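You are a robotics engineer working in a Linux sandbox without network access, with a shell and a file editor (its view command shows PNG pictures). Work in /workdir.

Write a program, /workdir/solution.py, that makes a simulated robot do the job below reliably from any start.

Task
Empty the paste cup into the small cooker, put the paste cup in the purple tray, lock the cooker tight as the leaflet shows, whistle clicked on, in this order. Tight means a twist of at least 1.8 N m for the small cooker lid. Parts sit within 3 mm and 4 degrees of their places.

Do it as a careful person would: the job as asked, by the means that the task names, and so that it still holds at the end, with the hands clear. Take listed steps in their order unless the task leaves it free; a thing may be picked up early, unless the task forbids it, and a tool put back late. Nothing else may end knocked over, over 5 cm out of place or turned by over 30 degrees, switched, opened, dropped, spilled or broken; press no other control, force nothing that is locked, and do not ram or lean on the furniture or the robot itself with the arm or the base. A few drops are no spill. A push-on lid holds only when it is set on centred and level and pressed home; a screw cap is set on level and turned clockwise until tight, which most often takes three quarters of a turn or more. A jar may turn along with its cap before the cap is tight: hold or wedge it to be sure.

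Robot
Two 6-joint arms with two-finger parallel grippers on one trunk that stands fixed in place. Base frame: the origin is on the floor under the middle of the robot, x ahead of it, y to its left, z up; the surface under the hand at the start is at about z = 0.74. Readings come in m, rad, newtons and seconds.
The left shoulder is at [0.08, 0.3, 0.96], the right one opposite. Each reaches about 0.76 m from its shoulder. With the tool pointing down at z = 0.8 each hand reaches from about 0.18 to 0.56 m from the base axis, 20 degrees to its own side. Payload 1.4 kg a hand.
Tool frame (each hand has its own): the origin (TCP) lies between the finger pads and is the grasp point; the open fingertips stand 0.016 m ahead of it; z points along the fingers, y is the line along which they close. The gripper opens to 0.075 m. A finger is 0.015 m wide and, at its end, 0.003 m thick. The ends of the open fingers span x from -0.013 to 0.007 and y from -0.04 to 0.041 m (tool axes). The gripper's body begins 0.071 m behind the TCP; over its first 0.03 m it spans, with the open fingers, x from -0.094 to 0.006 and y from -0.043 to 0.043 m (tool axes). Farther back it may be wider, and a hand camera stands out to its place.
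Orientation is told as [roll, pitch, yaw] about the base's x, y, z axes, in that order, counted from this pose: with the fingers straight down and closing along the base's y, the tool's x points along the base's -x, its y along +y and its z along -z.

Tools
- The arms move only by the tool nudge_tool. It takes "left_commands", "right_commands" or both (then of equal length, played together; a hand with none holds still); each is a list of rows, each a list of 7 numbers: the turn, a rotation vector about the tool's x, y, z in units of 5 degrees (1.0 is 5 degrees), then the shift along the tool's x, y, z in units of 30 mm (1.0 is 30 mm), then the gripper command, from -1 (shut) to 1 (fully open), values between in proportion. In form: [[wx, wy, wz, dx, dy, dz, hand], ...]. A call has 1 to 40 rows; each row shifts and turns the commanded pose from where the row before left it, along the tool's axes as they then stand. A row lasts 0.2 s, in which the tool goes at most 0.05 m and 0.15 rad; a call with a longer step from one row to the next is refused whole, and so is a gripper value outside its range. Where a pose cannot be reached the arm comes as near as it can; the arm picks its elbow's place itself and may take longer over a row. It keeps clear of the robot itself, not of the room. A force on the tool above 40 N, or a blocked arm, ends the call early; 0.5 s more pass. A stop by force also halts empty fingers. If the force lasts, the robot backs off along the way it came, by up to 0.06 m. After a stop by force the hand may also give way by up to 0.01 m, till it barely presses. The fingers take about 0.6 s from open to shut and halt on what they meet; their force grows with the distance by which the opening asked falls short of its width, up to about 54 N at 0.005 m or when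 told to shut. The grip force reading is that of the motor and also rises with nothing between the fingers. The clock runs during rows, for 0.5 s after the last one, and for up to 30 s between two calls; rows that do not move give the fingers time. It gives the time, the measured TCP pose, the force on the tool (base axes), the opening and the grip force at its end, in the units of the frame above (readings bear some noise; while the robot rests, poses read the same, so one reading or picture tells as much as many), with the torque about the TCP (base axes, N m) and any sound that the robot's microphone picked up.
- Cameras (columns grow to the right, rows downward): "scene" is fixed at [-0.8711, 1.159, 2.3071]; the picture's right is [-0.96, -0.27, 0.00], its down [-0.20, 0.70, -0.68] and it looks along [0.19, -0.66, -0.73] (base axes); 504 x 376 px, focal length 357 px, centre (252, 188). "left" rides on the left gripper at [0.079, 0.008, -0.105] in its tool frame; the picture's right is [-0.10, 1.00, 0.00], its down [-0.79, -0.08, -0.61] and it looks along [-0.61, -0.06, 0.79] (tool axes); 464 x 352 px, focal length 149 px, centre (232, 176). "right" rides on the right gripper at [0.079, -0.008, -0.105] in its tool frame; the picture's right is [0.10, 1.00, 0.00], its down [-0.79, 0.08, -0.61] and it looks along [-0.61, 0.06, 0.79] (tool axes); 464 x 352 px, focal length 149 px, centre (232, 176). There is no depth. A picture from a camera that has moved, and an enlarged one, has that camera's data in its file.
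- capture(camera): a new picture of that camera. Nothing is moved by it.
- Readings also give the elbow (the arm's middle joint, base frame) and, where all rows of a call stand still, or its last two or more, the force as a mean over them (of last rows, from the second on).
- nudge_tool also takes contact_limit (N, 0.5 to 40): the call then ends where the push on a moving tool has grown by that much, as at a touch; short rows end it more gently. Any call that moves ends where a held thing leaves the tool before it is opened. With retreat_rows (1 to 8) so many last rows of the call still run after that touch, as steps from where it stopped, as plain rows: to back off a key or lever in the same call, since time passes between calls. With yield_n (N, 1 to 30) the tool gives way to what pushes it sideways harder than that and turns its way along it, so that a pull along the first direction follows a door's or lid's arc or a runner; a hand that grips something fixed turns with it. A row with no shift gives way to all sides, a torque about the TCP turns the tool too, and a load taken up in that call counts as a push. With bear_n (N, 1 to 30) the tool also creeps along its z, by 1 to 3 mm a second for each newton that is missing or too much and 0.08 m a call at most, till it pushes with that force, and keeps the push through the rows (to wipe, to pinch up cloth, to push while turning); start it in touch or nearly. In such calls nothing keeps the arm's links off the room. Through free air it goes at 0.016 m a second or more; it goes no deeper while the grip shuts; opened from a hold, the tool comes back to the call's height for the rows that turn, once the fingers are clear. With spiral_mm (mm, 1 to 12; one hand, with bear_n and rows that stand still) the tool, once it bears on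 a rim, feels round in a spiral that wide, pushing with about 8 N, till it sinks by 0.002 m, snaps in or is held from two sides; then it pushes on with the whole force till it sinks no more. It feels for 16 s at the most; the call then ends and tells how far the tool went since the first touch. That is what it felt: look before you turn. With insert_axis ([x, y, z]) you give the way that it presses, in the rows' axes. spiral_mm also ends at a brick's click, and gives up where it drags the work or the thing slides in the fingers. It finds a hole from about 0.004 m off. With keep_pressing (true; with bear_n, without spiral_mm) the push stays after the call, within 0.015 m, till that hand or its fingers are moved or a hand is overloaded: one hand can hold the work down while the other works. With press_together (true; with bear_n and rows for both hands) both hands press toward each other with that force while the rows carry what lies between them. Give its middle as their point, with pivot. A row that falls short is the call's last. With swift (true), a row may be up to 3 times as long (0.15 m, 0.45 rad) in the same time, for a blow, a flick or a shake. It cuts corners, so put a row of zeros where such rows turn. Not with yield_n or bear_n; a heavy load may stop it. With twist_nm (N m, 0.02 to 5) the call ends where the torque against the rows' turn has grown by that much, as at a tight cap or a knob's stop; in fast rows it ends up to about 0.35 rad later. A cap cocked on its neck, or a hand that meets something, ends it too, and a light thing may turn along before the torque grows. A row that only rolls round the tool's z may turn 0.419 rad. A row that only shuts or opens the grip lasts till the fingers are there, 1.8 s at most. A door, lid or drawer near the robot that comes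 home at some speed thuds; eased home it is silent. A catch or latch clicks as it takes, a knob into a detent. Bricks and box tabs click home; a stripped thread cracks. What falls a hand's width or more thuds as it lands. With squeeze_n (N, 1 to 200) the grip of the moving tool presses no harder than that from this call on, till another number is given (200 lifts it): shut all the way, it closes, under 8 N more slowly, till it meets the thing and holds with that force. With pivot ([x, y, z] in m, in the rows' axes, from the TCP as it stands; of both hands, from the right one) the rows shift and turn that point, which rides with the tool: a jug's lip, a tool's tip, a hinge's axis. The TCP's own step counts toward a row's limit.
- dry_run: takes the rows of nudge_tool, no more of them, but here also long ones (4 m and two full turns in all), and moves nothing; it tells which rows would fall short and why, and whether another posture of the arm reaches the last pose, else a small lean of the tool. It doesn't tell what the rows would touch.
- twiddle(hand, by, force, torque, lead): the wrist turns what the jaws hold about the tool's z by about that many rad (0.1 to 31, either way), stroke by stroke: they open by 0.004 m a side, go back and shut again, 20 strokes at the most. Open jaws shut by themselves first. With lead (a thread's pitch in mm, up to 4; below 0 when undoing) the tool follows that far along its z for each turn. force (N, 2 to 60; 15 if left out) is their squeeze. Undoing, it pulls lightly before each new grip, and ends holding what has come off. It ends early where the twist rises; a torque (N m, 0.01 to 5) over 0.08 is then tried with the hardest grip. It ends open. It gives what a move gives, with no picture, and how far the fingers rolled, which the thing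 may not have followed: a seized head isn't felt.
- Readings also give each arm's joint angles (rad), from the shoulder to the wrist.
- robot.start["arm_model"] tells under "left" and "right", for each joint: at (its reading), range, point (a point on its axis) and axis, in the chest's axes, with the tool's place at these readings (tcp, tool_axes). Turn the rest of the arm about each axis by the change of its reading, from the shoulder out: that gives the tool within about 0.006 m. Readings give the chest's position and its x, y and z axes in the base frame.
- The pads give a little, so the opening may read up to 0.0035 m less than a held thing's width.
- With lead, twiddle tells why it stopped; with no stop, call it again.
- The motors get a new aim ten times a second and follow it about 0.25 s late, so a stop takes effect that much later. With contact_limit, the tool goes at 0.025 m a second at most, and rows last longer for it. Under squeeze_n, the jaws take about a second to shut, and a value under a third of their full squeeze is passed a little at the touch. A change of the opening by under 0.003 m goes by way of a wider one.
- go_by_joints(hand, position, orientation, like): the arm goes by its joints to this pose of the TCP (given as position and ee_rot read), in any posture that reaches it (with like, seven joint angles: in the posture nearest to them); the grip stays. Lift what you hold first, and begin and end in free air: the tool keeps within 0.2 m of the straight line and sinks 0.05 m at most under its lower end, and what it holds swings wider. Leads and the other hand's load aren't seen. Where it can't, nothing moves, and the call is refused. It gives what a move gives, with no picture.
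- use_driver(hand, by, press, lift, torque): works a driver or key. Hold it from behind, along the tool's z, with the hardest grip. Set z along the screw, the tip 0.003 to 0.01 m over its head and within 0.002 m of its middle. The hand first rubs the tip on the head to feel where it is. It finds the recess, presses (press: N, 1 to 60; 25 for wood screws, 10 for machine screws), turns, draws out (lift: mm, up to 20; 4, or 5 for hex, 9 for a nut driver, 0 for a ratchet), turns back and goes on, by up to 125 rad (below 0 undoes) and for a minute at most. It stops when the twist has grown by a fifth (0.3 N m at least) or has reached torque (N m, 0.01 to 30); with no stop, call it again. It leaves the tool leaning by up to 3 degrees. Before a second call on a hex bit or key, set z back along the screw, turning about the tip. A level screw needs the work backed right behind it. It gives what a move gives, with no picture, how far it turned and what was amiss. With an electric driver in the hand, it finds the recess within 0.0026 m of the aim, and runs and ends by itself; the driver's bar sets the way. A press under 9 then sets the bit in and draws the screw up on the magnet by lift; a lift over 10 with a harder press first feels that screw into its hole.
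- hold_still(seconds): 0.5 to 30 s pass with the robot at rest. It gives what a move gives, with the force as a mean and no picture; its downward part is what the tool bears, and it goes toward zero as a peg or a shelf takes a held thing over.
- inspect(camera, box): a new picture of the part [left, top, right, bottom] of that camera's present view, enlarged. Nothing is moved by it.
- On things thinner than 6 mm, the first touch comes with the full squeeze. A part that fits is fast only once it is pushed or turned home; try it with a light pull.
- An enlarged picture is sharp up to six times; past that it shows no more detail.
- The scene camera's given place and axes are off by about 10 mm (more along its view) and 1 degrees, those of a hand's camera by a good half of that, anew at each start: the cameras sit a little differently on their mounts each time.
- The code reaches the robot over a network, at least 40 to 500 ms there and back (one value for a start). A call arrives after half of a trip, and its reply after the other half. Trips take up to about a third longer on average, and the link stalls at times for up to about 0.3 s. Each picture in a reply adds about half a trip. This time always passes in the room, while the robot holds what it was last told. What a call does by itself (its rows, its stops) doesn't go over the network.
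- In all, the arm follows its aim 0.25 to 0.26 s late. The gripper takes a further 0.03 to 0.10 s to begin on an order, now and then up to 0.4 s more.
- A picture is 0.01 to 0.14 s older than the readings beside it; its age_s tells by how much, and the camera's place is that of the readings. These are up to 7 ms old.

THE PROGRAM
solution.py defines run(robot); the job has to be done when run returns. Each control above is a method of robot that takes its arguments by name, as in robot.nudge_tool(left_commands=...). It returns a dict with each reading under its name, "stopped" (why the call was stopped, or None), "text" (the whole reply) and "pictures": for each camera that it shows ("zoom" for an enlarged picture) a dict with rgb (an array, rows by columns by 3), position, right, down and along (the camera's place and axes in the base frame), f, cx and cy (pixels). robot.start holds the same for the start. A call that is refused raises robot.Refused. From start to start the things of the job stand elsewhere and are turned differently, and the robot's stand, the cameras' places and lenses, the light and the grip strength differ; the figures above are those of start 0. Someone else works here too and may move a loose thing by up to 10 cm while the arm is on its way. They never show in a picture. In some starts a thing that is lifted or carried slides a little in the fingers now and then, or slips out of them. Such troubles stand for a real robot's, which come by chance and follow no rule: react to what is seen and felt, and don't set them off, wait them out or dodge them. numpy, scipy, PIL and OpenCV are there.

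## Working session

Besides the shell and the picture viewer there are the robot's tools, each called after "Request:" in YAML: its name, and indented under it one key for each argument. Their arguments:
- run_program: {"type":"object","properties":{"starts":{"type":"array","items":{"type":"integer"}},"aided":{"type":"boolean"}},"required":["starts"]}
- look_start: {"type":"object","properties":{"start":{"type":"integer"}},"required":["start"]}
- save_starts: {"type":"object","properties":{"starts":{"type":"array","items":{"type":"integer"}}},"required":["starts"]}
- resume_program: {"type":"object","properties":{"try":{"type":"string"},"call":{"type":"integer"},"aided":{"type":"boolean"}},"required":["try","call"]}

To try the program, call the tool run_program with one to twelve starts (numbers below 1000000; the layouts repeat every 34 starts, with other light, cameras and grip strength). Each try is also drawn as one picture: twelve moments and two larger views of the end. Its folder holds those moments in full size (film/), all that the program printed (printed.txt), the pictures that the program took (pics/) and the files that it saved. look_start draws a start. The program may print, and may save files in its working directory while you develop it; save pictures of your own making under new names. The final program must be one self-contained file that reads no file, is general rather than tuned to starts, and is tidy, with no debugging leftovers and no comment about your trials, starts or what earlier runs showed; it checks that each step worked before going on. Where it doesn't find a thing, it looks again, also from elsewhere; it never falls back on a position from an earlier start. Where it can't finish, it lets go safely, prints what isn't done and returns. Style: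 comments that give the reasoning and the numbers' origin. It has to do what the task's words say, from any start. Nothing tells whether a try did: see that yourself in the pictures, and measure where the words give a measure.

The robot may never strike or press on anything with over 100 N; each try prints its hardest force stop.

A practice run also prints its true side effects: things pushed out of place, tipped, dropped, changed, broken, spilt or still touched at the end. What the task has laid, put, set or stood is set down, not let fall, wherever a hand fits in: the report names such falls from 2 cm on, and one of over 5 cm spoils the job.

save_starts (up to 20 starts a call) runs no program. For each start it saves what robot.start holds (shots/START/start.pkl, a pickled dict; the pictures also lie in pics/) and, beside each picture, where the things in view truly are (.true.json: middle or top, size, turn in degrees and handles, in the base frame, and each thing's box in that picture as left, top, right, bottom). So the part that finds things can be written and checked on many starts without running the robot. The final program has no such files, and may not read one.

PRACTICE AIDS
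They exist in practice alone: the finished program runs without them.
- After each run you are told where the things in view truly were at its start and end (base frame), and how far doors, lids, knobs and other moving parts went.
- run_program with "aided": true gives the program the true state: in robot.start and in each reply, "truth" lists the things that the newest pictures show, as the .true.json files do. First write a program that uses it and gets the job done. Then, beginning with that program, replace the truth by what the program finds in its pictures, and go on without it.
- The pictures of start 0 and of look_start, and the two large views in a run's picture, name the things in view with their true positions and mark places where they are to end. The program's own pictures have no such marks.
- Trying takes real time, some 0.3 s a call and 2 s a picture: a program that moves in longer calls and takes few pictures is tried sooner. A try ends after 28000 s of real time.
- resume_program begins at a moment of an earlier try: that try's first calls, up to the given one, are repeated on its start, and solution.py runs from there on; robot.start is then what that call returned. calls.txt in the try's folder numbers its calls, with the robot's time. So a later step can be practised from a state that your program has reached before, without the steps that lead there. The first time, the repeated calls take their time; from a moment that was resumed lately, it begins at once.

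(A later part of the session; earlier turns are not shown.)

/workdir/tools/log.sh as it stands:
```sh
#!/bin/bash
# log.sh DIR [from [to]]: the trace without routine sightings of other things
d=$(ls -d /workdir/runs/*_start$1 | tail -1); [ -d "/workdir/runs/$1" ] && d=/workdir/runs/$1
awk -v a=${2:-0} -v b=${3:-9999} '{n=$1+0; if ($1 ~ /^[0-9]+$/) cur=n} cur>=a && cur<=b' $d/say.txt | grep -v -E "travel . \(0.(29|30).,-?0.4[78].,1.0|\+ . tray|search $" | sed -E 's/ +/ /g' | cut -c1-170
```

```bash
cd /workdir; tools/log.sh 026_start0 0 135
```

```text
 0 0.0 survey
 3 3.5 travel r (0.330,-0.300,1.081) t20 miss(0.1,0.0,-0.3,0.1,-0.0,0.1)
 4 3.5 + r lid s0.9 at(0.5169,-0.4863,0.7399)y-145.6 l0.1 err(-2.3,4.8,-0.1)y-0.6 0.89/0.71 0.82/0.77 !10
 4 3.5 + r pot s0.9 at(0.5573,-0.1829,0.7399)y149.2 l0.2 err(1.5,1.1,-0.1)y-0.8 0.89/0.42 0.96/0.69 !3
 4 3.5 + r cup s0.9 at(0.4367,-0.3125,0.7400) l0.0 err(-0.3,2.5,-0.0) 0.95/0.39 !0
 4 3.5 + r gasket s1.0 at(0.5486,0.1199,0.7541) l1.3 err(2.6,4.9,0.1) 0.89/0.53 !1
 4 3.5 + r whistle s0.9 at(0.4137,0.1915,0.7440) l0.0 err(3.7,7.5,-0.0) 0.91/0.63 !0
 4 3.5 empty_cup
 4 3.5 pick right cup 
 5 12.6 travel r (0.436,-0.312,0.893) t53 miss(0.0,0.6,-0.3,0.7,0.0,-0.1)
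 6 12.6 + r lid s0.4 at(0.5202,-0.4900,0.7399)y-146.3 l0.1 err(1.0,1.1,-0.1)y-1.3 0.88/0.87 !2
 6 12.6 + r pot s0.7 at(0.5579,-0.1851,0.7400)y149.5 l0.2 err(2.1,-1.1,-0.0)y-0.5 0.90/0.21 0.70/0.66 !3
 6 12.6 + r cup s0.9 at(0.4373,-0.3145,0.7399) l0.1 err(0.3,0.5,-0.1) 0.96/0.85 !1
 6 12.6 MISS r gasket s0.5 at(0.5502,0.1179,0.7524) l1.0 err(4.2,2.9,-1.6) 0.34/0.16 !13
 7 16.6 straight r to(0.437,-0.314,0.842) miss(-1.6,0.5,-0.8) rot(-0.2,0.3,-0.0)
 8 16.6 + r cup s0.9 at(0.4375,-0.3146,0.7399) l0.1 err(0.5,0.4,-0.1) 0.98/0.45 !1
 9 19.8 straight r to(0.438,-0.314,0.787) miss(-3.1,-0.3,-1.2) rot(0.2,0.3,0.1)
 10 20.9 adjust(0.00,0.00,0.00,-0.89,0.15,0.00)
 10 20.9 settled (-0.1,-0.0,0.3)
 11 22.4 jaws r 0 -> 53.5
 12 25.5 straight r to(0.438,-0.314,0.849) miss(-2.2,0.1,-1.5) rot(-0.1,0.2,-0.1)
 13 25.5 + r cup s0.3 at(0.4349,-0.3142,0.7992) l0.5 err(0.9,0.8,1.2) 1.00/0.18 !0
 14 32.4 travel r (0.564,-0.224,0.911) t54 miss(-0.1,-0.5,0.9,-0.5,-0.4,0.1)
 15 36.2 travel l (0.409,0.055,0.981) t54 miss(-0.0,0.3,0.2,-0.1,0.5,-0.4)
 17 39.4 + r cup s0.3 at(0.5671,-0.2538,0.8679) l29.4 err(2.1,-13.8,19.9) 1.00/0.26 !0
 18 39.4 + l lid s0.9 at(0.5215,-0.4887,0.7400)y-145.5 l0.1 err(2.3,2.4,-0.0)y-0.5 0.79/0.31 0.86/0.26 !6
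 18 39.4 + l pot s0.7 at(0.5557,-0.1841,0.7401)y150.2 l0.3 err(-0.0,-0.1,0.1)y0.2 0.77/0.22 0.92/0.96 !3
 24 71.3 stow_cup
 24 71.3 set_down cup 
 24 71.3 carry cup 
 25 71.3 + r cup s0.3 at(0.5690,-0.2249,0.8632) l1.7 err(0.0,0.1,3.2) 0.94/0.21 !0
 27 83.1 travel r (0.378,0.059,0.842) t54 miss(-0.6,-0.5,0.9,-0.3,1.0,-0.3)
 28 87.9 travel l (0.457,0.172,0.930) t35 miss(-0.0,-0.1,0.3,-0.6,0.3,-0.1)
 29 87.9 + l pot s0.5 at(0.5553,-0.1839,0.7400)y150.0 l0.2 err(-0.4,0.1,0.0)y0.0 0.81/0.14 !1
 29 87.9 + l gasket s1.0 at(0.5443,0.1157,0.7555) l0.4 err(-1.7,0.7,1.5) 0.92/0.68 !7
 29 87.9 MISS l whistle s0.5 at(0.4096,0.1870,0.7440) l0.0 err(-0.4,3.0,-0.0) 
 29 87.9 lower cup goal:tray left
 30 87.9 + r cup s0.3 at(0.3768,0.0580,0.7941) l0.4 err(-2.2,4.0,6.1) 1.00/0.22 !0
 31 92.0 straight r to(0.381,0.067,0.804) miss(0.7,-0.4,2.1) rot(0.3,-0.2,-0.6)
 32 94.1 sink 18.2 z0.7483 F(-0.4,-1.1,2.0) lead(-0.0,1.9,0.1,0.7,0.1,-0.1) 
 33 95.8 lean -0.3 z0.7479 F(-0.4,-1.4,4.0) 
 33 95.8 release cup 
 34 97.2 jaws r 75 -> 74.9 z0.7446
 35 99.7 straight r to(0.381,0.064,0.873) miss(0.6,-0.4,1.0) rot(0.2,-0.3,0.0)
 35 99.7 look_at cup
 37 107.5 travel l (0.399,0.043,0.923) t4 miss(-0.0,0.0,-0.2,0.3,-0.5,0.5)
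 38 107.5 + l lid s0.4 at(0.5207,-0.4876,0.7400)y-144.9 l0.1 err(1.5,3.5,-0.0)y0.1 0.64/0.42 0.78/0.49 !0
 38 107.5 + l pot s0.3 at(0.5540,-0.1815,0.7400)y150.2 l0.2 err(-1.7,2.5,-0.0)y0.2 0.92/0.40 1.00/1.23 !1
 38 107.5 + l cup s1.0 at(0.3809,0.0613,0.7440) l0.0 err(-4.1,2.3,0.0) 0.98/0.91 !0
 38 107.5 + l gasket s0.8 at(0.5411,0.1191,0.7554) l0.3 err(-4.9,4.1,1.4) 0.94/0.68 !1
 38 107.5 + l whistle s0.8 at(0.4053,0.1869,0.7443) l0.0 err(-4.7,2.9,0.3) 0.95/1.09 !8
 39 107.5 seat_gasket
 39 107.5 pick right gasket 
 41 118.4 travel r (0.571,0.051,0.882) t38 miss(0.3,0.0,-0.2,-0.3,-0.2,-0.1)
 42 118.4 + r gasket s0.9 at(0.5414,0.1187,0.7548) l0.1 err(-4.6,3.7,0.8) 0.96/0.72 !3
 43 122.1 straight r to(0.571,0.048,0.791) miss(-0.0,-0.7,2.4) rot(-0.4,-0.1,0.1)
 44 122.1 + r gasket s0.9 at(0.5419,0.1188,0.7548) l0.1 err(-4.1,3.8,0.8) 0.90/0.80 !3
 45 124.3 straight r to(0.572,0.048,0.771) miss(-1.5,-1.5,0.2) rot(0.3,0.4,-0.1)
 45 124.3 settled (-0.4,-0.4,0.1)
 46 125.8 jaws r 0 -> 7.1
 47 128.5 straight r to(0.571,0.048,0.832) miss(-2.0,-1.2,-11.2) rot(0.1,0.9,-0.1)
 47 128.5 carry gasket 
 48 128.5 + r gasket s0.8 at(0.5408,0.1184,0.8062) l1.1 err(-3.2,5.4,5.2) 0.97/1.01 !4
 49 133.9 travel r (0.564,-0.259,0.916) t37 miss(-0.3,-0.1,0.0,-0.4,0.3,-0.4)
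 50 139.4 travel l (0.462,-0.069,1.006) t35 miss(-0.1,0.2,-1.3,-0.0,0.1,-0.2)
 51 139.4 + l lid s0.9 at(0.5203,-0.4871,0.7400)y-144.8 l0.1 err(1.1,4.0,0.0)y0.2 0.89/0.54 0.71/0.53 !0
 51 139.4 + l pot s0.8 at(0.5545,-0.1814,0.7399)y150.2 l0.2 err(-1.3,2.6,-0.1)y0.2 0.94/0.74 0.97/0.94 !0
 51 139.4 + l gasket s0.8 at(0.5575,-0.1830,0.9019) l0.4 err(-1.5,4.0,0.9) 0.98/0.81 !1
 51 139.4 lower gasket goal:pot left
 52 139.4 + r gasket s0.8 at(0.5575,-0.1830,0.9020) l0.5 err(-1.5,4.0,1.0) 0.95/0.93 !0
 53 143.3 straight r to(0.565,-0.258,0.876) miss(2.0,-0.3,2.9) rot(0.0,-0.1,-0.1)
 54 144.4 adjust(0.00,0.00,0.00,0.33,0.16,0.00) gasket rel(3.2,0.9,121.7) l1.0
 54 144.4 settled (-0.2,0.7,0.3)
 55 144.4 + l pot s0.7 at(0.5553,-0.1811,0.7399)y150.2 l0.2 err(-0.4,2.9,-0.1)y0.2 0.77/0.78 0.88/0.95 !7
 55 144.4 + l gasket s0.9 at(0.5594,-0.1835,0.8632) l1.1 err(-0.6,3.5,2.2) 0.96/0.85 !6
 56 144.4 + r pot s0.5 at(0.5553,-0.1811,0.7399)y150.3 l0.2 err(-0.5,2.9,-0.1)y0.3 0.74/0.62 !2
 56 144.4 + r gasket s0.8 at(0.5590,-0.1828,0.8630) l1.1 err(-1.0,4.2,2.0) 0.95/0.92 !1
 57 147.0 adjust(0.00,0.00,0.00,-0.21,0.59,0.00) gasket rel(2.9,-0.1,123.1) l1.3
 58 148.2 adjust(0.00,0.00,0.00,-0.26,0.10,0.00) gasket rel(3.9,0.8,123.8) l1.7
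 58 148.2 settled (0.1,0.5,0.6)
 59 148.2 + l pot s0.7 at(0.5553,-0.1816,0.7399)y150.2 l0.2 err(-0.5,2.4,-0.1)y0.2 0.75/0.78 0.88/0.92 !0
 59 148.2 + l gasket s0.9 at(0.5593,-0.1816,0.8636) l1.5 err(-1.7,3.4,3.6) 0.98/0.82 !1
 60 148.2 + r pot s0.5 at(0.5554,-0.1816,0.7399)y150.2 l0.2 err(-0.4,2.4,-0.1)y0.2 0.73/0.63 !0
 60 148.2 + r gasket s0.8 at(0.5593,-0.1808,0.8636) l1.7 err(-1.7,4.2,3.6) 0.98/0.92 !1
 61 151.8 sink 19.7 gasket rel(1.4,-0.5,110.4) l1.0 F(-3.2,0.1,2.8) lead(0.1,2.1,-0.1,0.1,0.2,0.0) 
 61 151.8 SEATED True gasket (-1.1,-0.1) up 0.5 tilt 1.0 yaw -170.1
 61 151.8 release gasket pot
 62 153.2 jaws r 30 -> 29.9 gasket rel(1.3,0.1,110.6) l1.3
 63 155.7 straight r to(0.564,-0.258,0.945) miss(-0.4,-0.5,-1.5) rot(0.1,0.1,0.1)
 64 155.7 + l gasket s1.0 at(0.5562,-0.1809,0.8461) l0.1 err(-1.8,4.1,1.1) 0.91/0.88 !5
 64 155.7 + l pot s0.5 at(0.5557,-0.1818,0.7399)y150.3 l0.2 err(-0.1,3.2,-0.1)y0.3 0.89/0.76 0.91/0.90 !1
 65 155.7 + r gasket s1.0 at(0.5565,-0.1819,0.8458) l0.2 err(-1.5,3.1,0.8) 0.91/0.79 !6
 65 155.7 + r pot s0.3 at(0.5554,-0.1821,0.7399)y150.3 l0.2 err(-0.4,2.9,-0.1)y0.3 0.98/0.96 !2
 65 155.7 SEATED True gasket (-0.3,-0.4) up 0.8 tilt 0.3 yaw -170.1
 65 155.7 set_lid
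 65 155.7 pick right lid 
 66 160.4 travel r (0.434,-0.551,0.882) t19 miss(-0.2,0.4,-1.0,0.8,-0.2,-0.2)
 67 160.4 + r lid s0.7 at(0.5196,-0.4878,0.7400)y-144.8 l0.1 err(0.4,3.4,0.0)y0.2 0.88/0.60 0.77/0.38 !1
 67 160.4 + r pot s0.4 at(0.5560,-0.1825,0.7398)y150.5 l0.2 err(0.2,2.5,-0.2)y0.5 0.78/0.32 0.90/0.54 !3
 67 160.4 + r cup s0.9 at(0.3815,0.0612,0.7436) l0.1 err(-3.5,2.2,-0.4) 0.92/0.25 !1
 68 164.1 straight r to(0.433,-0.548,0.820) miss(0.7,-0.3,1.4) rot(0.2,0.2,-0.1)
 69 164.1 + r lid s0.6 at(0.5194,-0.4875,0.7400)y-144.5 l0.1 err(0.2,3.7,0.0)y0.5 0.79/0.73 0.52/0.42 !2
 70 166.9 straight r to(0.434,-0.548,0.771) miss(-1.4,-0.5,-2.2) rot(0.1,0.1,-0.1)
 71 168.0 adjust(0.00,-0.28,0.00,0.00,0.41,0.00)
 71 168.0 settled (0.2,0.4,-0.6)
 72 169.5 jaws r 0 -> 38.9
 73 172.2 straight r to(0.434,-0.548,0.830) miss(-0.3,0.8,-4.0) rot(-0.7,0.2,0.3)
 73 172.2 carry lid 
 74 172.2 + r lid s0.4 at(0.5204,-0.4850,0.7997)y-144.9 l3.5 err(1.2,5.2,5.7)y0.1 0.74/0.57 0.44/0.53 !2
 76 183.6 travel r (0.455,-0.196,0.923) t17 miss(-0.0,-0.5,0.4,-1.0,-0.2,-0.0)
 77 189.0 travel l (0.457,-0.073,1.020) t36 miss(-0.0,1.0,-2.1,-0.1,0.2,0.1)
 78 189.0 + l lid s0.7 at(0.5581,-0.1854,0.8890)y-173.3 l2.6 err(-2.1,2.0,5.0)y0.7 0.66/0.39 0.88/0.70 !11
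 78 189.0 + l pot s0.4 at(0.5558,-0.1823,0.7399)y150.4 l0.2 err(0.0,2.7,-0.1)y0.4 0.76/0.67 0.94/0.96 !2
 78 189.0 + l gasket s0.4 at(0.5570,-0.1819,0.8457) l0.2 err(-1.0,3.1,0.7) 0.96/0.62 !2
 78 189.0 SEATED True gasket (-0.6,-0.9) up 0.8 tilt 0.3 yaw -170.1
 78 189.0 lower lid goal:pot left
 79 189.0 + r lid s0.4 at(0.5577,-0.1853,0.8883)y-172.9 l2.3 err(-2.5,2.2,4.3)y1.1 0.71/0.27 0.71/0.58 !5
 80 193.1 straight r to(0.453,-0.194,0.885) miss(1.0,0.7,1.9) rot(-0.4,-0.3,0.0)
 81 194.2 adjust(0.00,0.00,0.00,0.19,-0.19,0.00) lid rel(3.0,0.7,120.0) l1.5 y36.4
 81 194.2 settled (-0.4,-0.2,0.3)
 82 194.2 + l pot s0.4 at(0.5562,-0.1832,0.7399)y150.1 l0.2 err(0.4,1.8,-0.1)y0.1 0.62/0.59 0.84/0.95 !4
 82 194.2 + l lid s0.7 at(0.5599,-0.1821,0.8609)y-173.6 l1.3 err(-0.3,2.3,3.9)y0.4 0.79/0.52 0.97/0.81 !1
 83 194.2 + r pot s0.4 at(0.5561,-0.1832,0.7399)y150.4 l0.2 err(0.4,1.8,-0.1)y0.4 0.90/0.56 0.95/1.04 !6
 83 194.2 + r lid s0.4 at(0.5601,-0.1821,0.8616)y-173.5 l2.1 err(-0.0,2.4,4.6)y0.5 0.89/0.31 0.71/0.72 !1
 84 198.1 sink 27.7 lid rel(-0.1,-0.6,99.6) l1.0 y35.9 F(-1.1,-0.8,-2.2) lead(0.0,1.9,-0.1,0.3,0.0,-0.1) 
 85 199.8 lean -1.0 lid rel(-1.4,-0.7,94.1) l1.2 y36.1 F(0.4,0.0,3.1) 
 86 199.8 + l lid s0.7 at(0.5569,-0.1844,0.8373)y-173.4 l0.1 err(-0.3,1.0,-0.7)y0.6 0.82/0.50 0.97/0.83 !18
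 86 199.8 MISS l pot s0.3 at(0.5559,-0.1832,0.7399)y150.4 l0.2 err(0.1,1.8,-0.1)y0.4 
 86 199.8 SEATED True lid (-1.1,0.7) up -0.5 tilt 0.2 yaw 36.2
 87 203.5 release lid pot
 88 205.2 jaws r 70 -> 69.4 lid rel(-2.4,-1.6,95.1) l1.0 y41.7
 89 207.7 straight r to(0.450,-0.206,0.946) miss(-2.9,-10.8,-1.5) rot(-2.2,0.7,-6.5)
 90 207.7 + l lid s0.9 at(0.5567,-0.1846,0.8376)y-172.6 l0.1 err(-0.3,1.7,-0.4)y0.4 0.84/0.63 0.98/0.88 !1
 90 207.7 MISS l pot s0.3 at(0.5559,-0.1832,0.7399)y150.4 l0.2 err(0.1,1.8,-0.1)y0.4 
 90 207.7 tighten
 90 207.7 SEATED True lid (-1.1,1.0) up -0.3 tilt 0.2 yaw 37.0
 91 211.6 TROUBLE the arm fell short
 91 211.6 recover 
 94 220.6 travel r (0.330,-0.301,1.082) t20 miss(0.4,0.1,-0.4,0.2,-1.4,1.4)
 95 220.6 + r lid s0.8 at(0.5562,-0.1834,0.8381)y-173.2 l0.3 err(-0.8,3.0,0.1)y-0.2 0.89/0.44 0.58/0.67 !8
 95 220.6 + r cup s0.9 at(0.3820,0.0601,0.7434) l0.2 err(-3.0,1.1,-0.6) 0.90/0.69 !7
 95 220.6 + r whistle s0.9 at(0.4067,0.1863,0.7442) l0.0 err(-3.3,2.3,0.2) 0.91/0.64 !3
 95 220.6 tighten
 95 220.6 SEATED True lid (-0.1,0.7) up 0.2 tilt 0.2 yaw 36.2
 96 227.9 travel l (0.421,-0.040,0.870) t57 miss(-0.1,0.3,-0.4,-0.6,0.4,0.0)
 97 227.9 MISS l lid s0.6 at(0.5562,-0.1830,0.8381)y-173.4 l0.3 err(-0.8,3.4,0.1)y-0.4 0.58/0.20 0.75/0.09 !5
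 97 227.9 MISS l pot s0.3 at(0.5562,-0.1824,0.7399)y150.4 l0.2 err(0.4,2.6,-0.1)y0.4 0.06/0.19 0.38/0.91 !1
 97 227.9 TROUBLE the cooker is not where it was
 97 227.9 recover 
100 239.3 travel r (0.331,-0.299,1.080) t20 miss(0.5,0.1,-0.2,-0.1,-0.5,0.6)
101 239.3 + r lid s0.8 at(0.5561,-0.1829,0.8384)y-173.5 l0.3 err(-0.9,3.5,0.4)y-0.5 0.84/0.45 0.60/0.72 !1
101 239.3 + r cup s0.9 at(0.3821,0.0603,0.7435) l0.4 err(-2.9,1.3,-0.5) 0.90/0.68 !2
101 239.3 + r whistle s0.9 at(0.4068,0.1860,0.7441) l0.0 err(-3.2,2.0,0.1) 0.87/0.59 !1
101 239.3 tighten
101 239.3 SEATED True lid (0.2,0.7) up 0.6 tilt 0.2 yaw 36.1
102 246.3 travel l (0.416,-0.035,0.872) t57 miss(0.1,-1.1,1.5,-0.2,0.3,-0.5)
103 246.3 + l lid s0.7 at(0.5559,-0.1828,0.8386)y-173.7 l0.2 err(-1.1,3.5,0.6)y-0.7 0.50/0.17 0.78/0.13 !5
103 246.3 MISS l pot s0.3 at(0.5563,-0.1827,0.7399)y150.3 l0.2 err(0.5,2.3,-0.1)y0.3 
104 250.0 travel r (0.360,-0.258,0.915) t57 miss(-0.0,-1.0,0.2,0.3,-0.6,-0.0)
105 250.0 + r lid s0.7 at(0.5561,-0.1829,0.8385)y-172.9 l0.2 err(-0.9,3.5,0.5)y0.1 0.52/0.22 0.84/0.25 !5
105 250.0 MISS r pot s0.2 at(0.5562,-0.1827,0.7399)y150.4 l0.2 err(0.4,2.3,-0.1)y0.4 
107 254.4 adjust(0.00,0.00,0.00,0.95,1.38,0.00)
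108 255.5 adjust(0.00,0.00,0.00,-1.23,-0.70,0.00)
108 255.5 settled (-0.3,0.2,-0.9)
108 255.5 settled (-0.5,0.2,-0.7)
110 259.1 push l tip(198,-13,70) tw-0.09 F(0,0,-0) r tip(145,132,122) tw-0.12 F(-1,0,-0)
111 260.6 push l tip(198,-10,72) tw-0.26 F(1,1,-0) r tip(146,131,123) tw-0.13 F(-2,0,-0)
112 262.1 push l tip(197,-10,72) tw-0.39 F(1,2,-1) r tip(149,128,124) tw0.22 F(-1,-1,0)
113 263.6 push l tip(198,-9,72) tw-0.53 F(1,3,-1) r tip(153,121,125) tw0.29 F(0,-2,0)
114 265.0 push l tip(197,-9,72) tw-0.75 F(2,3,-1) r tip(161,110,128) tw0.40 F(1,-2,-0)
115 266.5 push l tip(197,-8,72) tw-0.83 F(2,4,-1) r tip(170,97,129) tw0.59 F(1,-3,-0)
116 268.0 push l tip(197,-8,72) tw-1.04 F(3,4,-1) r tip(177,83,129) tw0.81 F(0,-4,-0)
117 269.5 push l tip(197,-7,73) tw-1.18 F(3,5,-1) r tip(182,71,130) tw1.07 F(-1,-5,-0)
118 271.0 push l tip(197,-7,73) tw-1.37 F(3,6,-2) r tip(186,58,130) tw1.37 F(-2,-6,0)
119 272.5 push l tip(197,-6,73) tw-1.64 F(6,6,-1) r tip(190,45,130) tw1.63 F(-4,-8,1)
120 274.0 push l tip(197,-6,73) tw-1.97 F(7,7,0) r tip(192,32,131) tw1.89 F(-5,-8,0)
121 275.5 push l tip(197,-5,73) tw-1.86 F(5,8,-2) r tip(194,18,131) tw1.97 F(-5,-9,0)
122 276.9 push l tip(198,-11,73) tw-2.91 F(7,13,-1) r tip(197,7,130) tw3.79 F(-12,-15,5)
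124 281.7 straight l to(0.412,-0.047,0.896) miss(-2.4,2.3,-10.9) rot(0.8,0.0,-1.3)
125 284.2 straight r to(0.371,-0.118,0.934) miss(1.7,-0.9,-3.0) rot(0.2,0.5,0.0)
125 284.2 look_at lid
126 287.6 travel r (0.456,-0.177,1.071) t24 miss(0.3,1.6,-1.6,0.4,-0.2,-0.5)
127 287.6 + r lid s0.9 at(0.5540,-0.1840,0.8377)y147.6 l0.6 err(0.6,3.0,0.7)y0.6 0.85/0.43 0.65/0.45 !2
127 287.6 + r cup s0.9 at(0.3824,0.0605,0.7436) l0.2 err(-2.6,1.5,-0.4) 0.94/0.58 !3
127 287.6 + r whistle s0.9 at(0.4072,0.1858,0.7441) l0.0 err(-2.8,1.8,0.1) 0.95/0.53 !0
127 287.6 click_whistle
127 287.6 pick right whistle 
129 298.2 travel r (0.410,0.178,0.867) t38 miss(-0.6,0.2,0.8,0.1,-0.1,-0.9)
130 298.2 + r whistle s0.9 at(0.4068,0.1859,0.7441) l0.0 err(-3.2,1.9,0.1) 0.91/0.76 !1
131 301.3 straight r to(0.407,0.186,0.805) miss(5.8,-4.6,0.3) rot(0.3,0.1,-0.4)
132 301.3 + r whistle s0.9 at(0.4068,0.1861,0.7441) l0.1 err(-3.2,2.1,0.1) 0.89/0.69 !2
133 303.8 straight r to(0.407,0.186,0.764) miss(5.5,-5.5,-1.4) rot(0.5,0.1,0.2)
134 304.9 adjust(0.00,0.00,0.00,-0.30,2.00,0.00)
134 304.9 settled (-0.8,-0.8,-1.0)
135 306.4 jaws r 0 -> 26.8ls: cannot access '/workdir/runs/*_start026_start0': No such file or directory
```

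View /workdir/runs/026_start0/film.png

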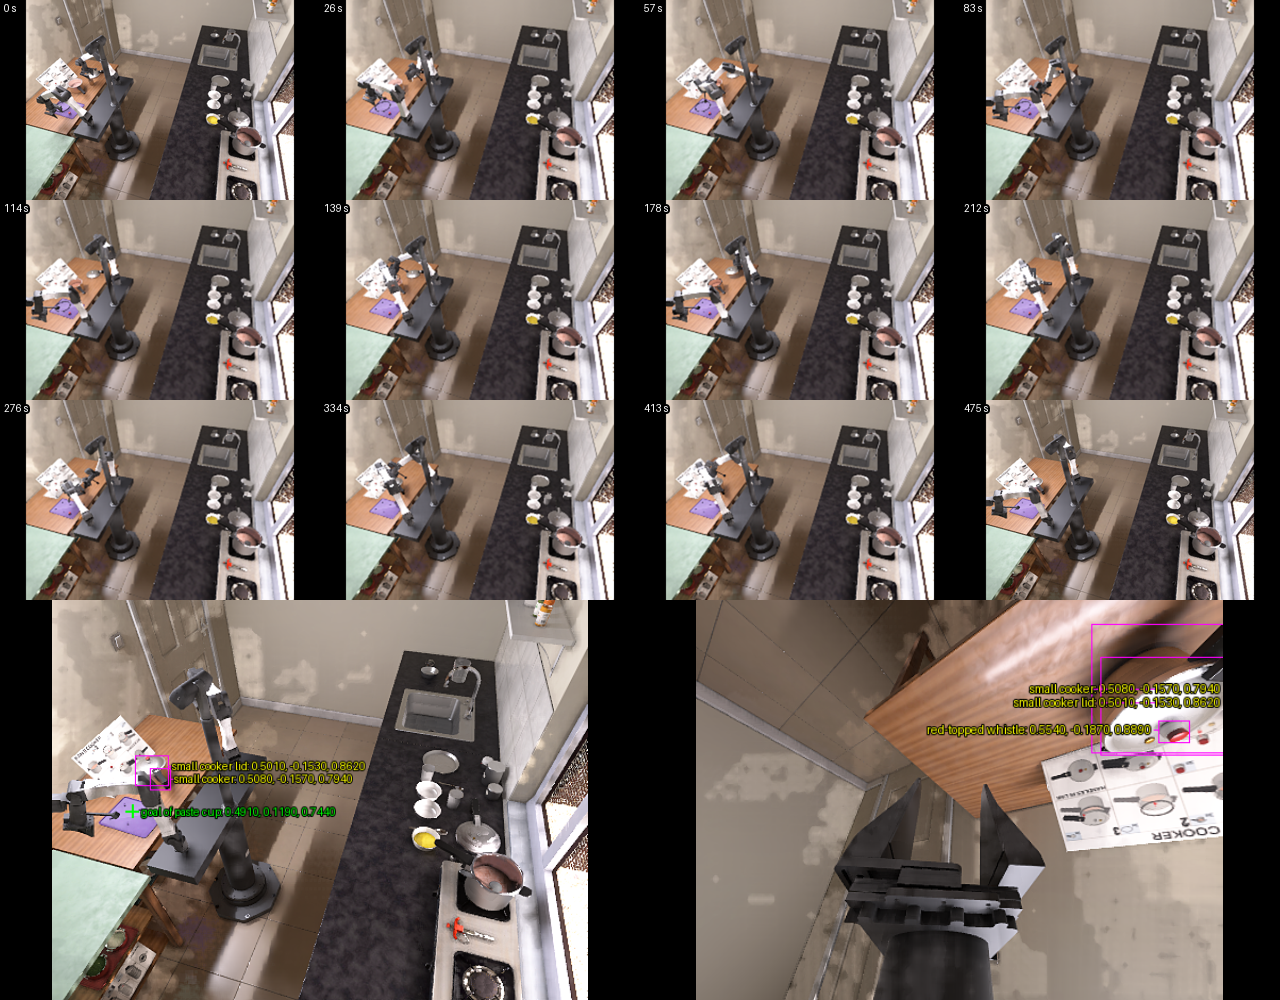

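```bash
cd /workdir && tools/log.sh 026_start0 135 240 2>/dev/null | grep -v -E "\+ . (cup|pot|gasket)" | head -120; cat tmp/mockA.txt tmp/mockB.txt | cut -c1-200 | head -50; tail -1 runs/026_start0/say.txt
```

```text
135 306.4 jaws r 0 -> 26.8
136 309.1 straight r to(0.409,0.183,0.822) miss(-2.3,-3.4,-14.8) rot(0.1,1.4,-0.1)
136 309.1 carry whistle 
137 309.1 + r whistle s0.6 at(0.4091,0.1796,0.7882) l3.4 err(1.1,0.6,1.2) 0.55/0.56 !3
138 315.1 travel r (0.551,-0.184,0.951) t42 miss(0.1,-1.4,0.7,-0.5,-0.2,0.1)
139 320.0 travel l (0.441,-0.037,1.050) t44 miss(-0.1,-0.2,0.5,-0.1,-0.1,0.1)
140 320.0 + l lid s0.8 at(0.5547,-0.1850,0.8374)y147.8 l0.5 err(1.3,2.1,0.4)y0.8 0.83/0.62 0.88/0.61 !15
140 320.0 lower whistle goal:lid left
141 320.0 + r whistle s0.7 at(0.5556,-0.1847,0.9320) l1.1 err(3.6,-2.7,-3.0) 0.80/0.54 !3
142 323.4 straight r to(0.551,-0.185,0.916) miss(0.4,0.0,6.0) rot(-0.1,-0.5,0.1)
142 323.4 settled (-0.5,-0.1,0.9)
143 323.4 + l lid s0.8 at(0.5549,-0.1853,0.8373)y148.0 l0.3 err(1.5,1.7,0.3)y1.0 0.84/0.62 0.77/0.57 !8
143 323.4 MISS l whistle s0.1 at(0.5570,-0.1848,0.9035) l1.8 err(4.0,-1.8,-3.5) 
144 323.4 + r lid s0.4 at(0.5541,-0.1858,0.8376)y147.9 l0.5 err(0.7,1.3,0.6)y0.9 0.74/0.49 !4
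144 323.4 + r whistle s0.7 at(0.5605,-0.1813,0.9047) l1.9 err(7.5,1.7,-2.3) 0.71/0.31 !6
145 325.7 adjust(0.00,0.00,0.00,1.23,-0.94,0.00) whistle rel(1.8,1.2,62.8) l0.6
146 326.8 adjust(0.00,0.00,0.00,-0.10,-0.29,0.00) whistle rel(2.1,-1.0,62.4) l0.6
147 327.9 adjust(0.00,0.00,0.00,-0.14,0.41,0.00) whistle rel(1.6,0.4,61.6) l0.6
147 327.9 settled (-0.7,0.0,0.2)
148 327.9 + l lid s0.8 at(0.5541,-0.1854,0.8376)y148.0 l0.5 err(0.7,1.6,0.6)y1.0 0.86/0.63 0.71/0.58 !1
148 327.9 MISS l whistle s0.1 at(0.5557,-0.1852,0.8992) l0.6 err(6.7,1.8,-2.8) 
149 327.9 + r lid s0.5 at(0.5540,-0.1857,0.8376)y148.2 l0.5 err(0.6,1.4,0.6)y1.2 0.62/0.46 !3
149 327.9 + r whistle s0.7 at(0.5566,-0.1860,0.8998) l1.2 err(7.6,1.0,-2.2) 0.85/0.40 !3
150 331.8 sink 29.2 whistle rel(0.2,-0.7,45.4) l2.1 F(-1.4,0.0,3.1) lead(-0.0,2.7,-0.1,0.1,-0.1,0.1) 
151 333.5 lean -2.0 whistle rel(-0.0,-0.7,44.4) l2.3 F(-2.1,-0.8,6.1) 
152 335.1 lean -4.0 whistle rel(-0.2,-0.9,43.9) l2.3 F(-2.2,-1.1,7.6) 
153 336.9 lean -6.0 whistle rel(-0.4,-0.5,43.4) l2.4 F(-2.3,-0.4,9.7) 
154 338.5 lean -8.0 whistle rel(-0.5,-1.0,42.9) l2.5 F(-2.3,0.7,10.6) 
154 338.5 TROUBLE the whistle has not clicked on
154 338.5 recover 
155 341.2 straight r to(0.547,-0.187,0.960) miss(-1.2,0.6,-3.1) rot(0.1,0.6,-0.1)
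157 349.8 travel r (0.473,-0.517,1.006) t44 miss(-0.3,-0.9,0.1,-0.1,0.5,-0.1)
158 352.1 travel l (0.330,0.300,1.080) t20 miss(0.1,-0.0,-0.1,0.0,-0.0,-0.4)
159 352.1 + l lid s0.9 at(0.5544,-0.1853,0.8377)y147.7 l0.3 err(1.0,1.7,0.7)y0.7 0.87/0.43 0.73/0.48 !3
159 352.1 click_whistle
159 352.1 carry whistle 
160 352.1 + r whistle s0.7 at(0.4813,-0.5194,0.9874) l3.5 err(9.3,-3.4,0.4) 0.77/0.58 !8
161 357.7 travel r (0.546,-0.184,0.939) t40 miss(0.3,0.3,0.2,-0.0,-0.0,0.4)
162 361.4 travel l (0.441,-0.036,1.051) t44 miss(0.1,0.2,-0.3,0.7,-0.2,0.1)
163 361.4 + l lid s0.8 at(0.5542,-0.1848,0.8375)y147.4 l0.1 err(0.8,2.2,0.5)y0.4 0.84/0.56 0.69/0.59 !4
163 361.4 lower whistle goal:lid left
164 361.4 + r whistle s0.7 at(0.5536,-0.1819,0.9212) l1.5 err(7.6,5.1,-1.8) 0.78/0.64 !2
165 364.4 straight r to(0.548,-0.186,0.916) miss(-0.0,-0.0,3.2) rot(0.0,-0.2,-0.2)
165 364.4 settled (-0.5,-0.2,0.5)
166 364.4 + l lid s0.8 at(0.5540,-0.1850,0.8375)y147.4 l0.2 err(0.6,2.0,0.5)y0.4 0.85/0.61 0.78/0.58 !2
166 364.4 MISS l whistle s0.0 at(0.5560,-0.1846,0.9007) l1.5 err(8.0,5.4,-2.3) 
167 364.4 + r lid s0.5 at(0.5542,-0.1849,0.8375)y147.5 l0.1 err(0.8,2.2,0.5)y0.5 0.76/0.52 !5
167 364.4 + r whistle s0.7 at(0.5553,-0.1859,0.9017) l0.8 err(7.3,3.1,-1.3) 0.79/0.31 !2
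168 366.6 adjust(0.00,0.00,0.00,-0.41,0.36,0.00) whistle rel(3.1,0.0,64.8) l1.3
168 366.6 settled (0.8,-0.7,0.7)
169 366.6 + l lid s0.8 at(0.5540,-0.1845,0.8375)y147.6 l0.1 err(0.6,2.5,0.5)y0.6 0.86/0.63 0.71/0.55 !1
169 366.6 MISS l whistle s0.0 at(0.5571,-0.1846,0.9023) l1.3 err(7.1,4.4,-1.7) 
170 366.6 + r lid s0.5 at(0.5540,-0.1843,0.8375)y147.5 l0.1 err(0.6,2.7,0.5)y0.5 0.76/0.51 !0
170 366.6 + r whistle s0.6 at(0.5575,-0.1852,0.9035) l2.9 err(7.5,3.8,-0.5) 0.62/0.46 !4
171 368.9 adjust(0.00,0.64,0.00,0.19,0.49,0.00) whistle rel(0.7,-0.5,58.9) l2.0
172 370.0 adjust(0.00,0.00,0.00,-0.29,0.19,0.00) whistle rel(1.0,0.0,58.0) l2.0
172 370.0 settled (-0.6,-0.4,-0.3)
173 370.0 + l lid s0.8 at(0.5541,-0.1844,0.8375)y147.5 l0.1 err(0.7,2.6,0.5)y0.5 0.89/0.62 0.75/0.56 !1
173 370.0 MISS l whistle s0.0 at(0.5550,-0.1843,0.8956) l1.9 err(7.0,3.7,-0.4) 
174 370.0 + r lid s0.6 at(0.5538,-0.1843,0.8375)y147.5 l0.1 err(0.3,2.7,0.5)y0.5 0.66/0.50 0.91/0.80 !1
174 370.0 + r whistle s0.6 at(0.5548,-0.1845,0.8964) l3.7 err(6.8,3.5,0.4) 0.65/0.38 !2
175 373.2 straight r to(0.549,-0.185,0.916) miss(-2.5,-0.8,-3.9) rot(-0.1,0.4,0.2)
176 374.3 adjust(0.00,0.00,0.00,-0.58,0.00,0.00) whistle rel(1.6,0.4,59.2) l1.4
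176 374.3 settled (0.0,-0.0,-0.1)
177 374.3 + l lid s0.8 at(0.5538,-0.1843,0.8375)y147.5 l0.1 err(0.4,2.8,0.5)y0.5 0.86/0.62 0.69/0.56 !0
177 374.3 MISS l whistle s0.0 at(0.5554,-0.1839,0.8967) l1.4 err(6.4,3.1,0.7) 
178 374.3 + r lid s0.6 at(0.5540,-0.1844,0.8375)y147.4 l0.1 err(0.5,2.7,0.5)y0.4 0.72/0.54 !1
178 374.3 + r whistle s0.6 at(0.5548,-0.1837,0.8967) l2.7 err(5.8,3.3,0.7) 0.94/0.46 !1
179 378.0 sink 26.2 whistle rel(0.3,-0.7,48.8) l1.4 F(-5.9,-1.3,3.6) lead(0.1,2.9,0.2,-0.0,0.1,0.0) 
180 379.7 lean -2.0 whistle rel(0.2,-0.0,47.9) l1.3 F(-5.0,-0.1,6.3) 
181 381.4 lean -4.0 whistle rel(0.1,-0.3,47.5) l1.3 F(-4.8,-1.8,9.6) 
182 383.1 lean -6.0 whistle rel(-0.5,-0.6,47.0) l1.2 F(-1.7,-1.2,11.2) 
183 384.8 lean -8.0 whistle rel(-0.5,-0.4,46.4) l1.2 F(-2.7,-0.7,13.1) 
183 384.8 TROUBLE the whistle has not clicked on
183 384.8 recover 
184 387.4 straight r to(0.547,-0.186,0.962) miss(-0.4,0.7,-5.4) rot(-0.1,0.4,-0.1)
186 396.2 travel r (0.473,-0.516,0.997) t35 miss(0.0,-0.3,0.5,0.1,0.1,0.5)
187 398.5 travel l (0.330,0.301,1.080) t19 miss(0.3,0.2,-0.1,0.1,-0.1,0.1)
188 398.5 + l lid s0.9 at(0.5540,-0.1844,0.8376)y147.6 l0.1 err(0.6,2.7,0.6)y0.6 0.91/0.45 0.76/0.47 !1
188 398.5 click_whistle
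188 398.5 carry whistle 
189 398.5 + r whistle s0.7 at(0.4773,-0.5174,0.9788) l0.6 err(4.3,-2.4,1.8) 0.83/0.51 !0
190 404.1 travel r (0.550,-0.184,0.944) t36 miss(0.2,-0.1,0.1,-0.5,-0.2,0.1)
191 407.7 travel l (0.439,-0.037,1.054) t44 miss(-0.2,-0.3,0.1,0.5,-0.1,0.2)
192 407.7 + l lid s0.8 at(0.5544,-0.1846,0.8377)y147.4 l0.1 err(0.9,2.5,0.7)y0.4 0.84/0.54 0.76/0.60 !4
192 407.7 lower whistle goal:lid left
193 407.7 + r whistle s0.7 at(0.5548,-0.1832,0.9254) l1.3 err(4.8,2.8,1.4) 0.94/0.53 !1
194 410.8 straight r to(0.551,-0.185,0.916) miss(2.5,-0.3,3.0) rot(-0.2,-0.6,0.1)
195 411.9 adjust(0.00,0.00,0.00,0.56,0.27,0.00) whistle rel(0.5,0.4,59.4) l1.2
196 412.9 adjust(0.00,0.00,0.00,-0.27,-0.00,0.00) whistle rel(0.6,0.4,59.3) l1.2
197 414.1 adjust(0.00,0.00,0.00,-0.24,-0.00,0.00) whistle rel(3.4,1.2,60.1) l1.9
198 415.1 adjust(0.00,0.00,0.00,0.49,-0.11,0.00) whistle rel(1.6,0.3,59.0) l1.3
198 415.1 settled (0.1,-0.1,-0.1)
199 415.1 + l lid s0.8 at(0.5542,-0.1847,0.8377)y147.5 l0.1 err(0.8,2.4,0.7)y0.5 0.89/0.63 0.81/0.57 !2
199 415.1 MISS l whistle s0.0 at(0.5559,-0.1843,0.8967) l1.3 err(4.9,2.7,0.7) 
200 415.1 + r lid s0.6 at(0.5543,-0.1846,0.8377)y147.4 l0.1 err(0.8,2.5,0.7)y0.4 0.72/0.54 !0
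200 415.1 + r whistle s0.6 at(0.5558,-0.1848,0.8968) l2.1 err(4.8,2.2,0.8) 0.97/0.51 !0
201 418.9 sink 26.2 whistle rel(0.2,-1.4,49.0) l1.0 F(-4.3,-1.7,5.3) lead(0.1,3.2,-0.2,0.2,-0.0,-0.1) 
202 420.6 lean -2.0 whistle rel(0.1,-0.8,48.2) l1.0 F(-4.9,-0.9,6.6) 
203 422.3 lean -4.0 whistle rel(0.3,-2.1,47.6) l0.8 F(-4.1,-0.3,7.8) 
204 424.0 lean -6.0 whistle rel(0.1,-1.3,47.2) l0.7 F(-3.3,-2.1,10.2) 
205 425.6 lean -8.0 whistle rel(0.0,-1.2,46.7) l0.7 F(-2.5,-1.0,13.6) 
205 425.6 TROUBLE the whistle has not clicked on
205 425.6 recover 
206 428.3 straight r to(0.550,-0.186,0.962) miss(-0.9,-0.0,-5.3) rot(0.0,0.3,0.0)
208 437.1 travel r (0.476,-0.518,1.003) t35 miss(-0.3,-0.6,-0.1,0.0,0.6,0.1)
209 439.4 travel l (0.330,0.301,1.080) t20 miss(0.1,-0.1,0.0,0.1,0.1,0.1)
210 439.4 + l lid s0.9 at(0.5543,-0.1845,0.8377)y147.5 l0.1 err(0.9,2.5,0.7)y0.5 0.85/0.44 0.73/0.46 !1
210 439.4 click_whistle
210 439.4 carry whistle 
211 439.4 + r whistle s0.6 at(0.4799,-0.5204,0.9851) l0.6 err(3.9,-2.4,3.1) 0.87/0.40 !0
212 445.0 travel r (0.550,-0.184,0.946) t35 miss(0.2,0.0,-0.6,0.4,-0.1,0.0)
213 448.7 travel l (0.442,-0.038,1.052) t45 miss(-0.1,0.1,0.1,-0.2,-0.1,-0.1)
214 448.7 + l lid s0.8 at(0.5546,-0.1848,0.8377)y147.3 l0.1 err(1.2,2.3,0.7)y0.3 0.85/0.55 0.79/0.59 !4
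214 448.7 lower whistle goal:lid left
215 448.7 + r whistle s0.7 at(0.5551,-0.1829,0.9275) l0.6 err(4.1,2.1,1.5) 0.94/0.55 !0
216 451.9 straight r to(0.551,-0.185,0.916) miss(0.7,0.8,2.1) rot(-0.3,-0.2,-0.1)
217 453.0 adjust(0.00,0.00,0.00,0.16,-0.21,0.00) whistle rel(1.9,0.1,60.9) l1.4
217 453.0 settled (0.2,-0.4,0.1)
218 453.0 + l lid s0.8 at(0.5544,-0.1844,0.8377)y147.4 l0.1 err(1.0,2.7,0.7)y0.4 0.88/0.62 0.93/0.57 !2
0 t327 c124 p45 C g0.5 l2.0/26.2 w2.0  | OK 
2 t331 c122 p44 C g0.5 l2.5/26.2 w1.9  | OK 
4 t319 c116 p41 C g0.3 l2.1/26.4 w2.1  | OK 
6 t385 c139 p47 C g0.2 L l2.5/26.7 w2.3  | OK 
8 t390 c138 p49 C g0.5 L l1.7/25.5 w1.5  | OK 
10 t382 c143 p51 C g1.0 L l2.7/26.7 w0.7  | OK 
12 t318 c122 p43 C g0.7 l2.1/26.7 w2.2  | OK 
14 t608 c211 p79 C g1.0 L  | the lid could not be lined up. the lid could not be lined up. the lid could not be lined up. the lid could not be lined up. the lid could not be lined up. the lid could no
16 t380 c144 p51 C g0.2 l2.6/25.7 W w0.9  | OK 
18 t325 c122 p45 C g0.5 l1.1/26.6 w1.3  | OK 
20 t322 c119 p43 C g0.6 l1.4/26.6 w0.8  | OK 
22 t451 c156 p53 C G g0.7 L l1.3/26.4 w3.1  | OK 
24 t323 c116 p41 C g1.3 l1.5/26.7 w2.2  | OK 
26 t318 c116 p41 C g0.6 l1.0/26.6 w1.3  | OK 
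28 t336 c121 p41 C g0.3 l2.6/26.5 w1.4  | OK 
30 t326 c123 p45 C g0.8 l2.0/26.4 w2.4  | OK 
32 t364 c137 p47 C g0.3 L l2.1/25.1 w2.6  | OK 
1 t455 c171 p61 C g0.8 L l2.5/25.2 w2.2  | the lid could not be lined up. OK 
3 t438 c157 p53 C g1.2 L l1.5/26.2 W w1.9  | OK 
5 t322 c115 p41 C g0.2 l1.1/25.7 w1.8  | OK 
7 t329 c122 p45 C g0.7 l2.0/26.6 w1.5  | OK 
9 t437 c164 p58 C G g0.4 l1.2/26.3 W w2.2  | the whistle is not where it was. OK 
11 t318 c114 p41 C g0.4 l2.1/26.3 w2.1  | OK 
13 t430 c168 p59 C g0.9 L l1.1/26.4 W w1.2  | the whistle is not where it was. OK 
15 t326 c123 p45 C g0.5 l2.1/26.6 w1.3  | OK 
17 t332 c128 p49 C g0.2 l1.8/26.5 w2.2  | OK 
19 t372 c138 p49 C g0.4 L l3.3/25.8 w1.4  | OK 
21 t327 c118 p44 C g1.2 l1.8/26.8 w2.6  | OK 
23 t323 c121 p43 C g0.8 l2.3/26.6 w2.0  | OK 
25 t380 c140 p49 C g0.3 l1.2/26.3 W w1.7  | OK 
27 t361 c134 p47 C g0.7 L l1.8/26.7 w1.7  | OK 
29 t374 c140 p49 C g0.5 L l1.7/26.5 w0.6  | OK 
31 t329 c126 p47 C g0.5 l1.5/26.5 w1.6  | OK 
33 t319 c121 p45 C g0.3 l1.4/26.0 w2.1  | OK 
real 1250 s, 228 calls, 73 pictures {'inspect': 138, 'nudge_tool': 1003, 'capture': 44} cpu 54
```

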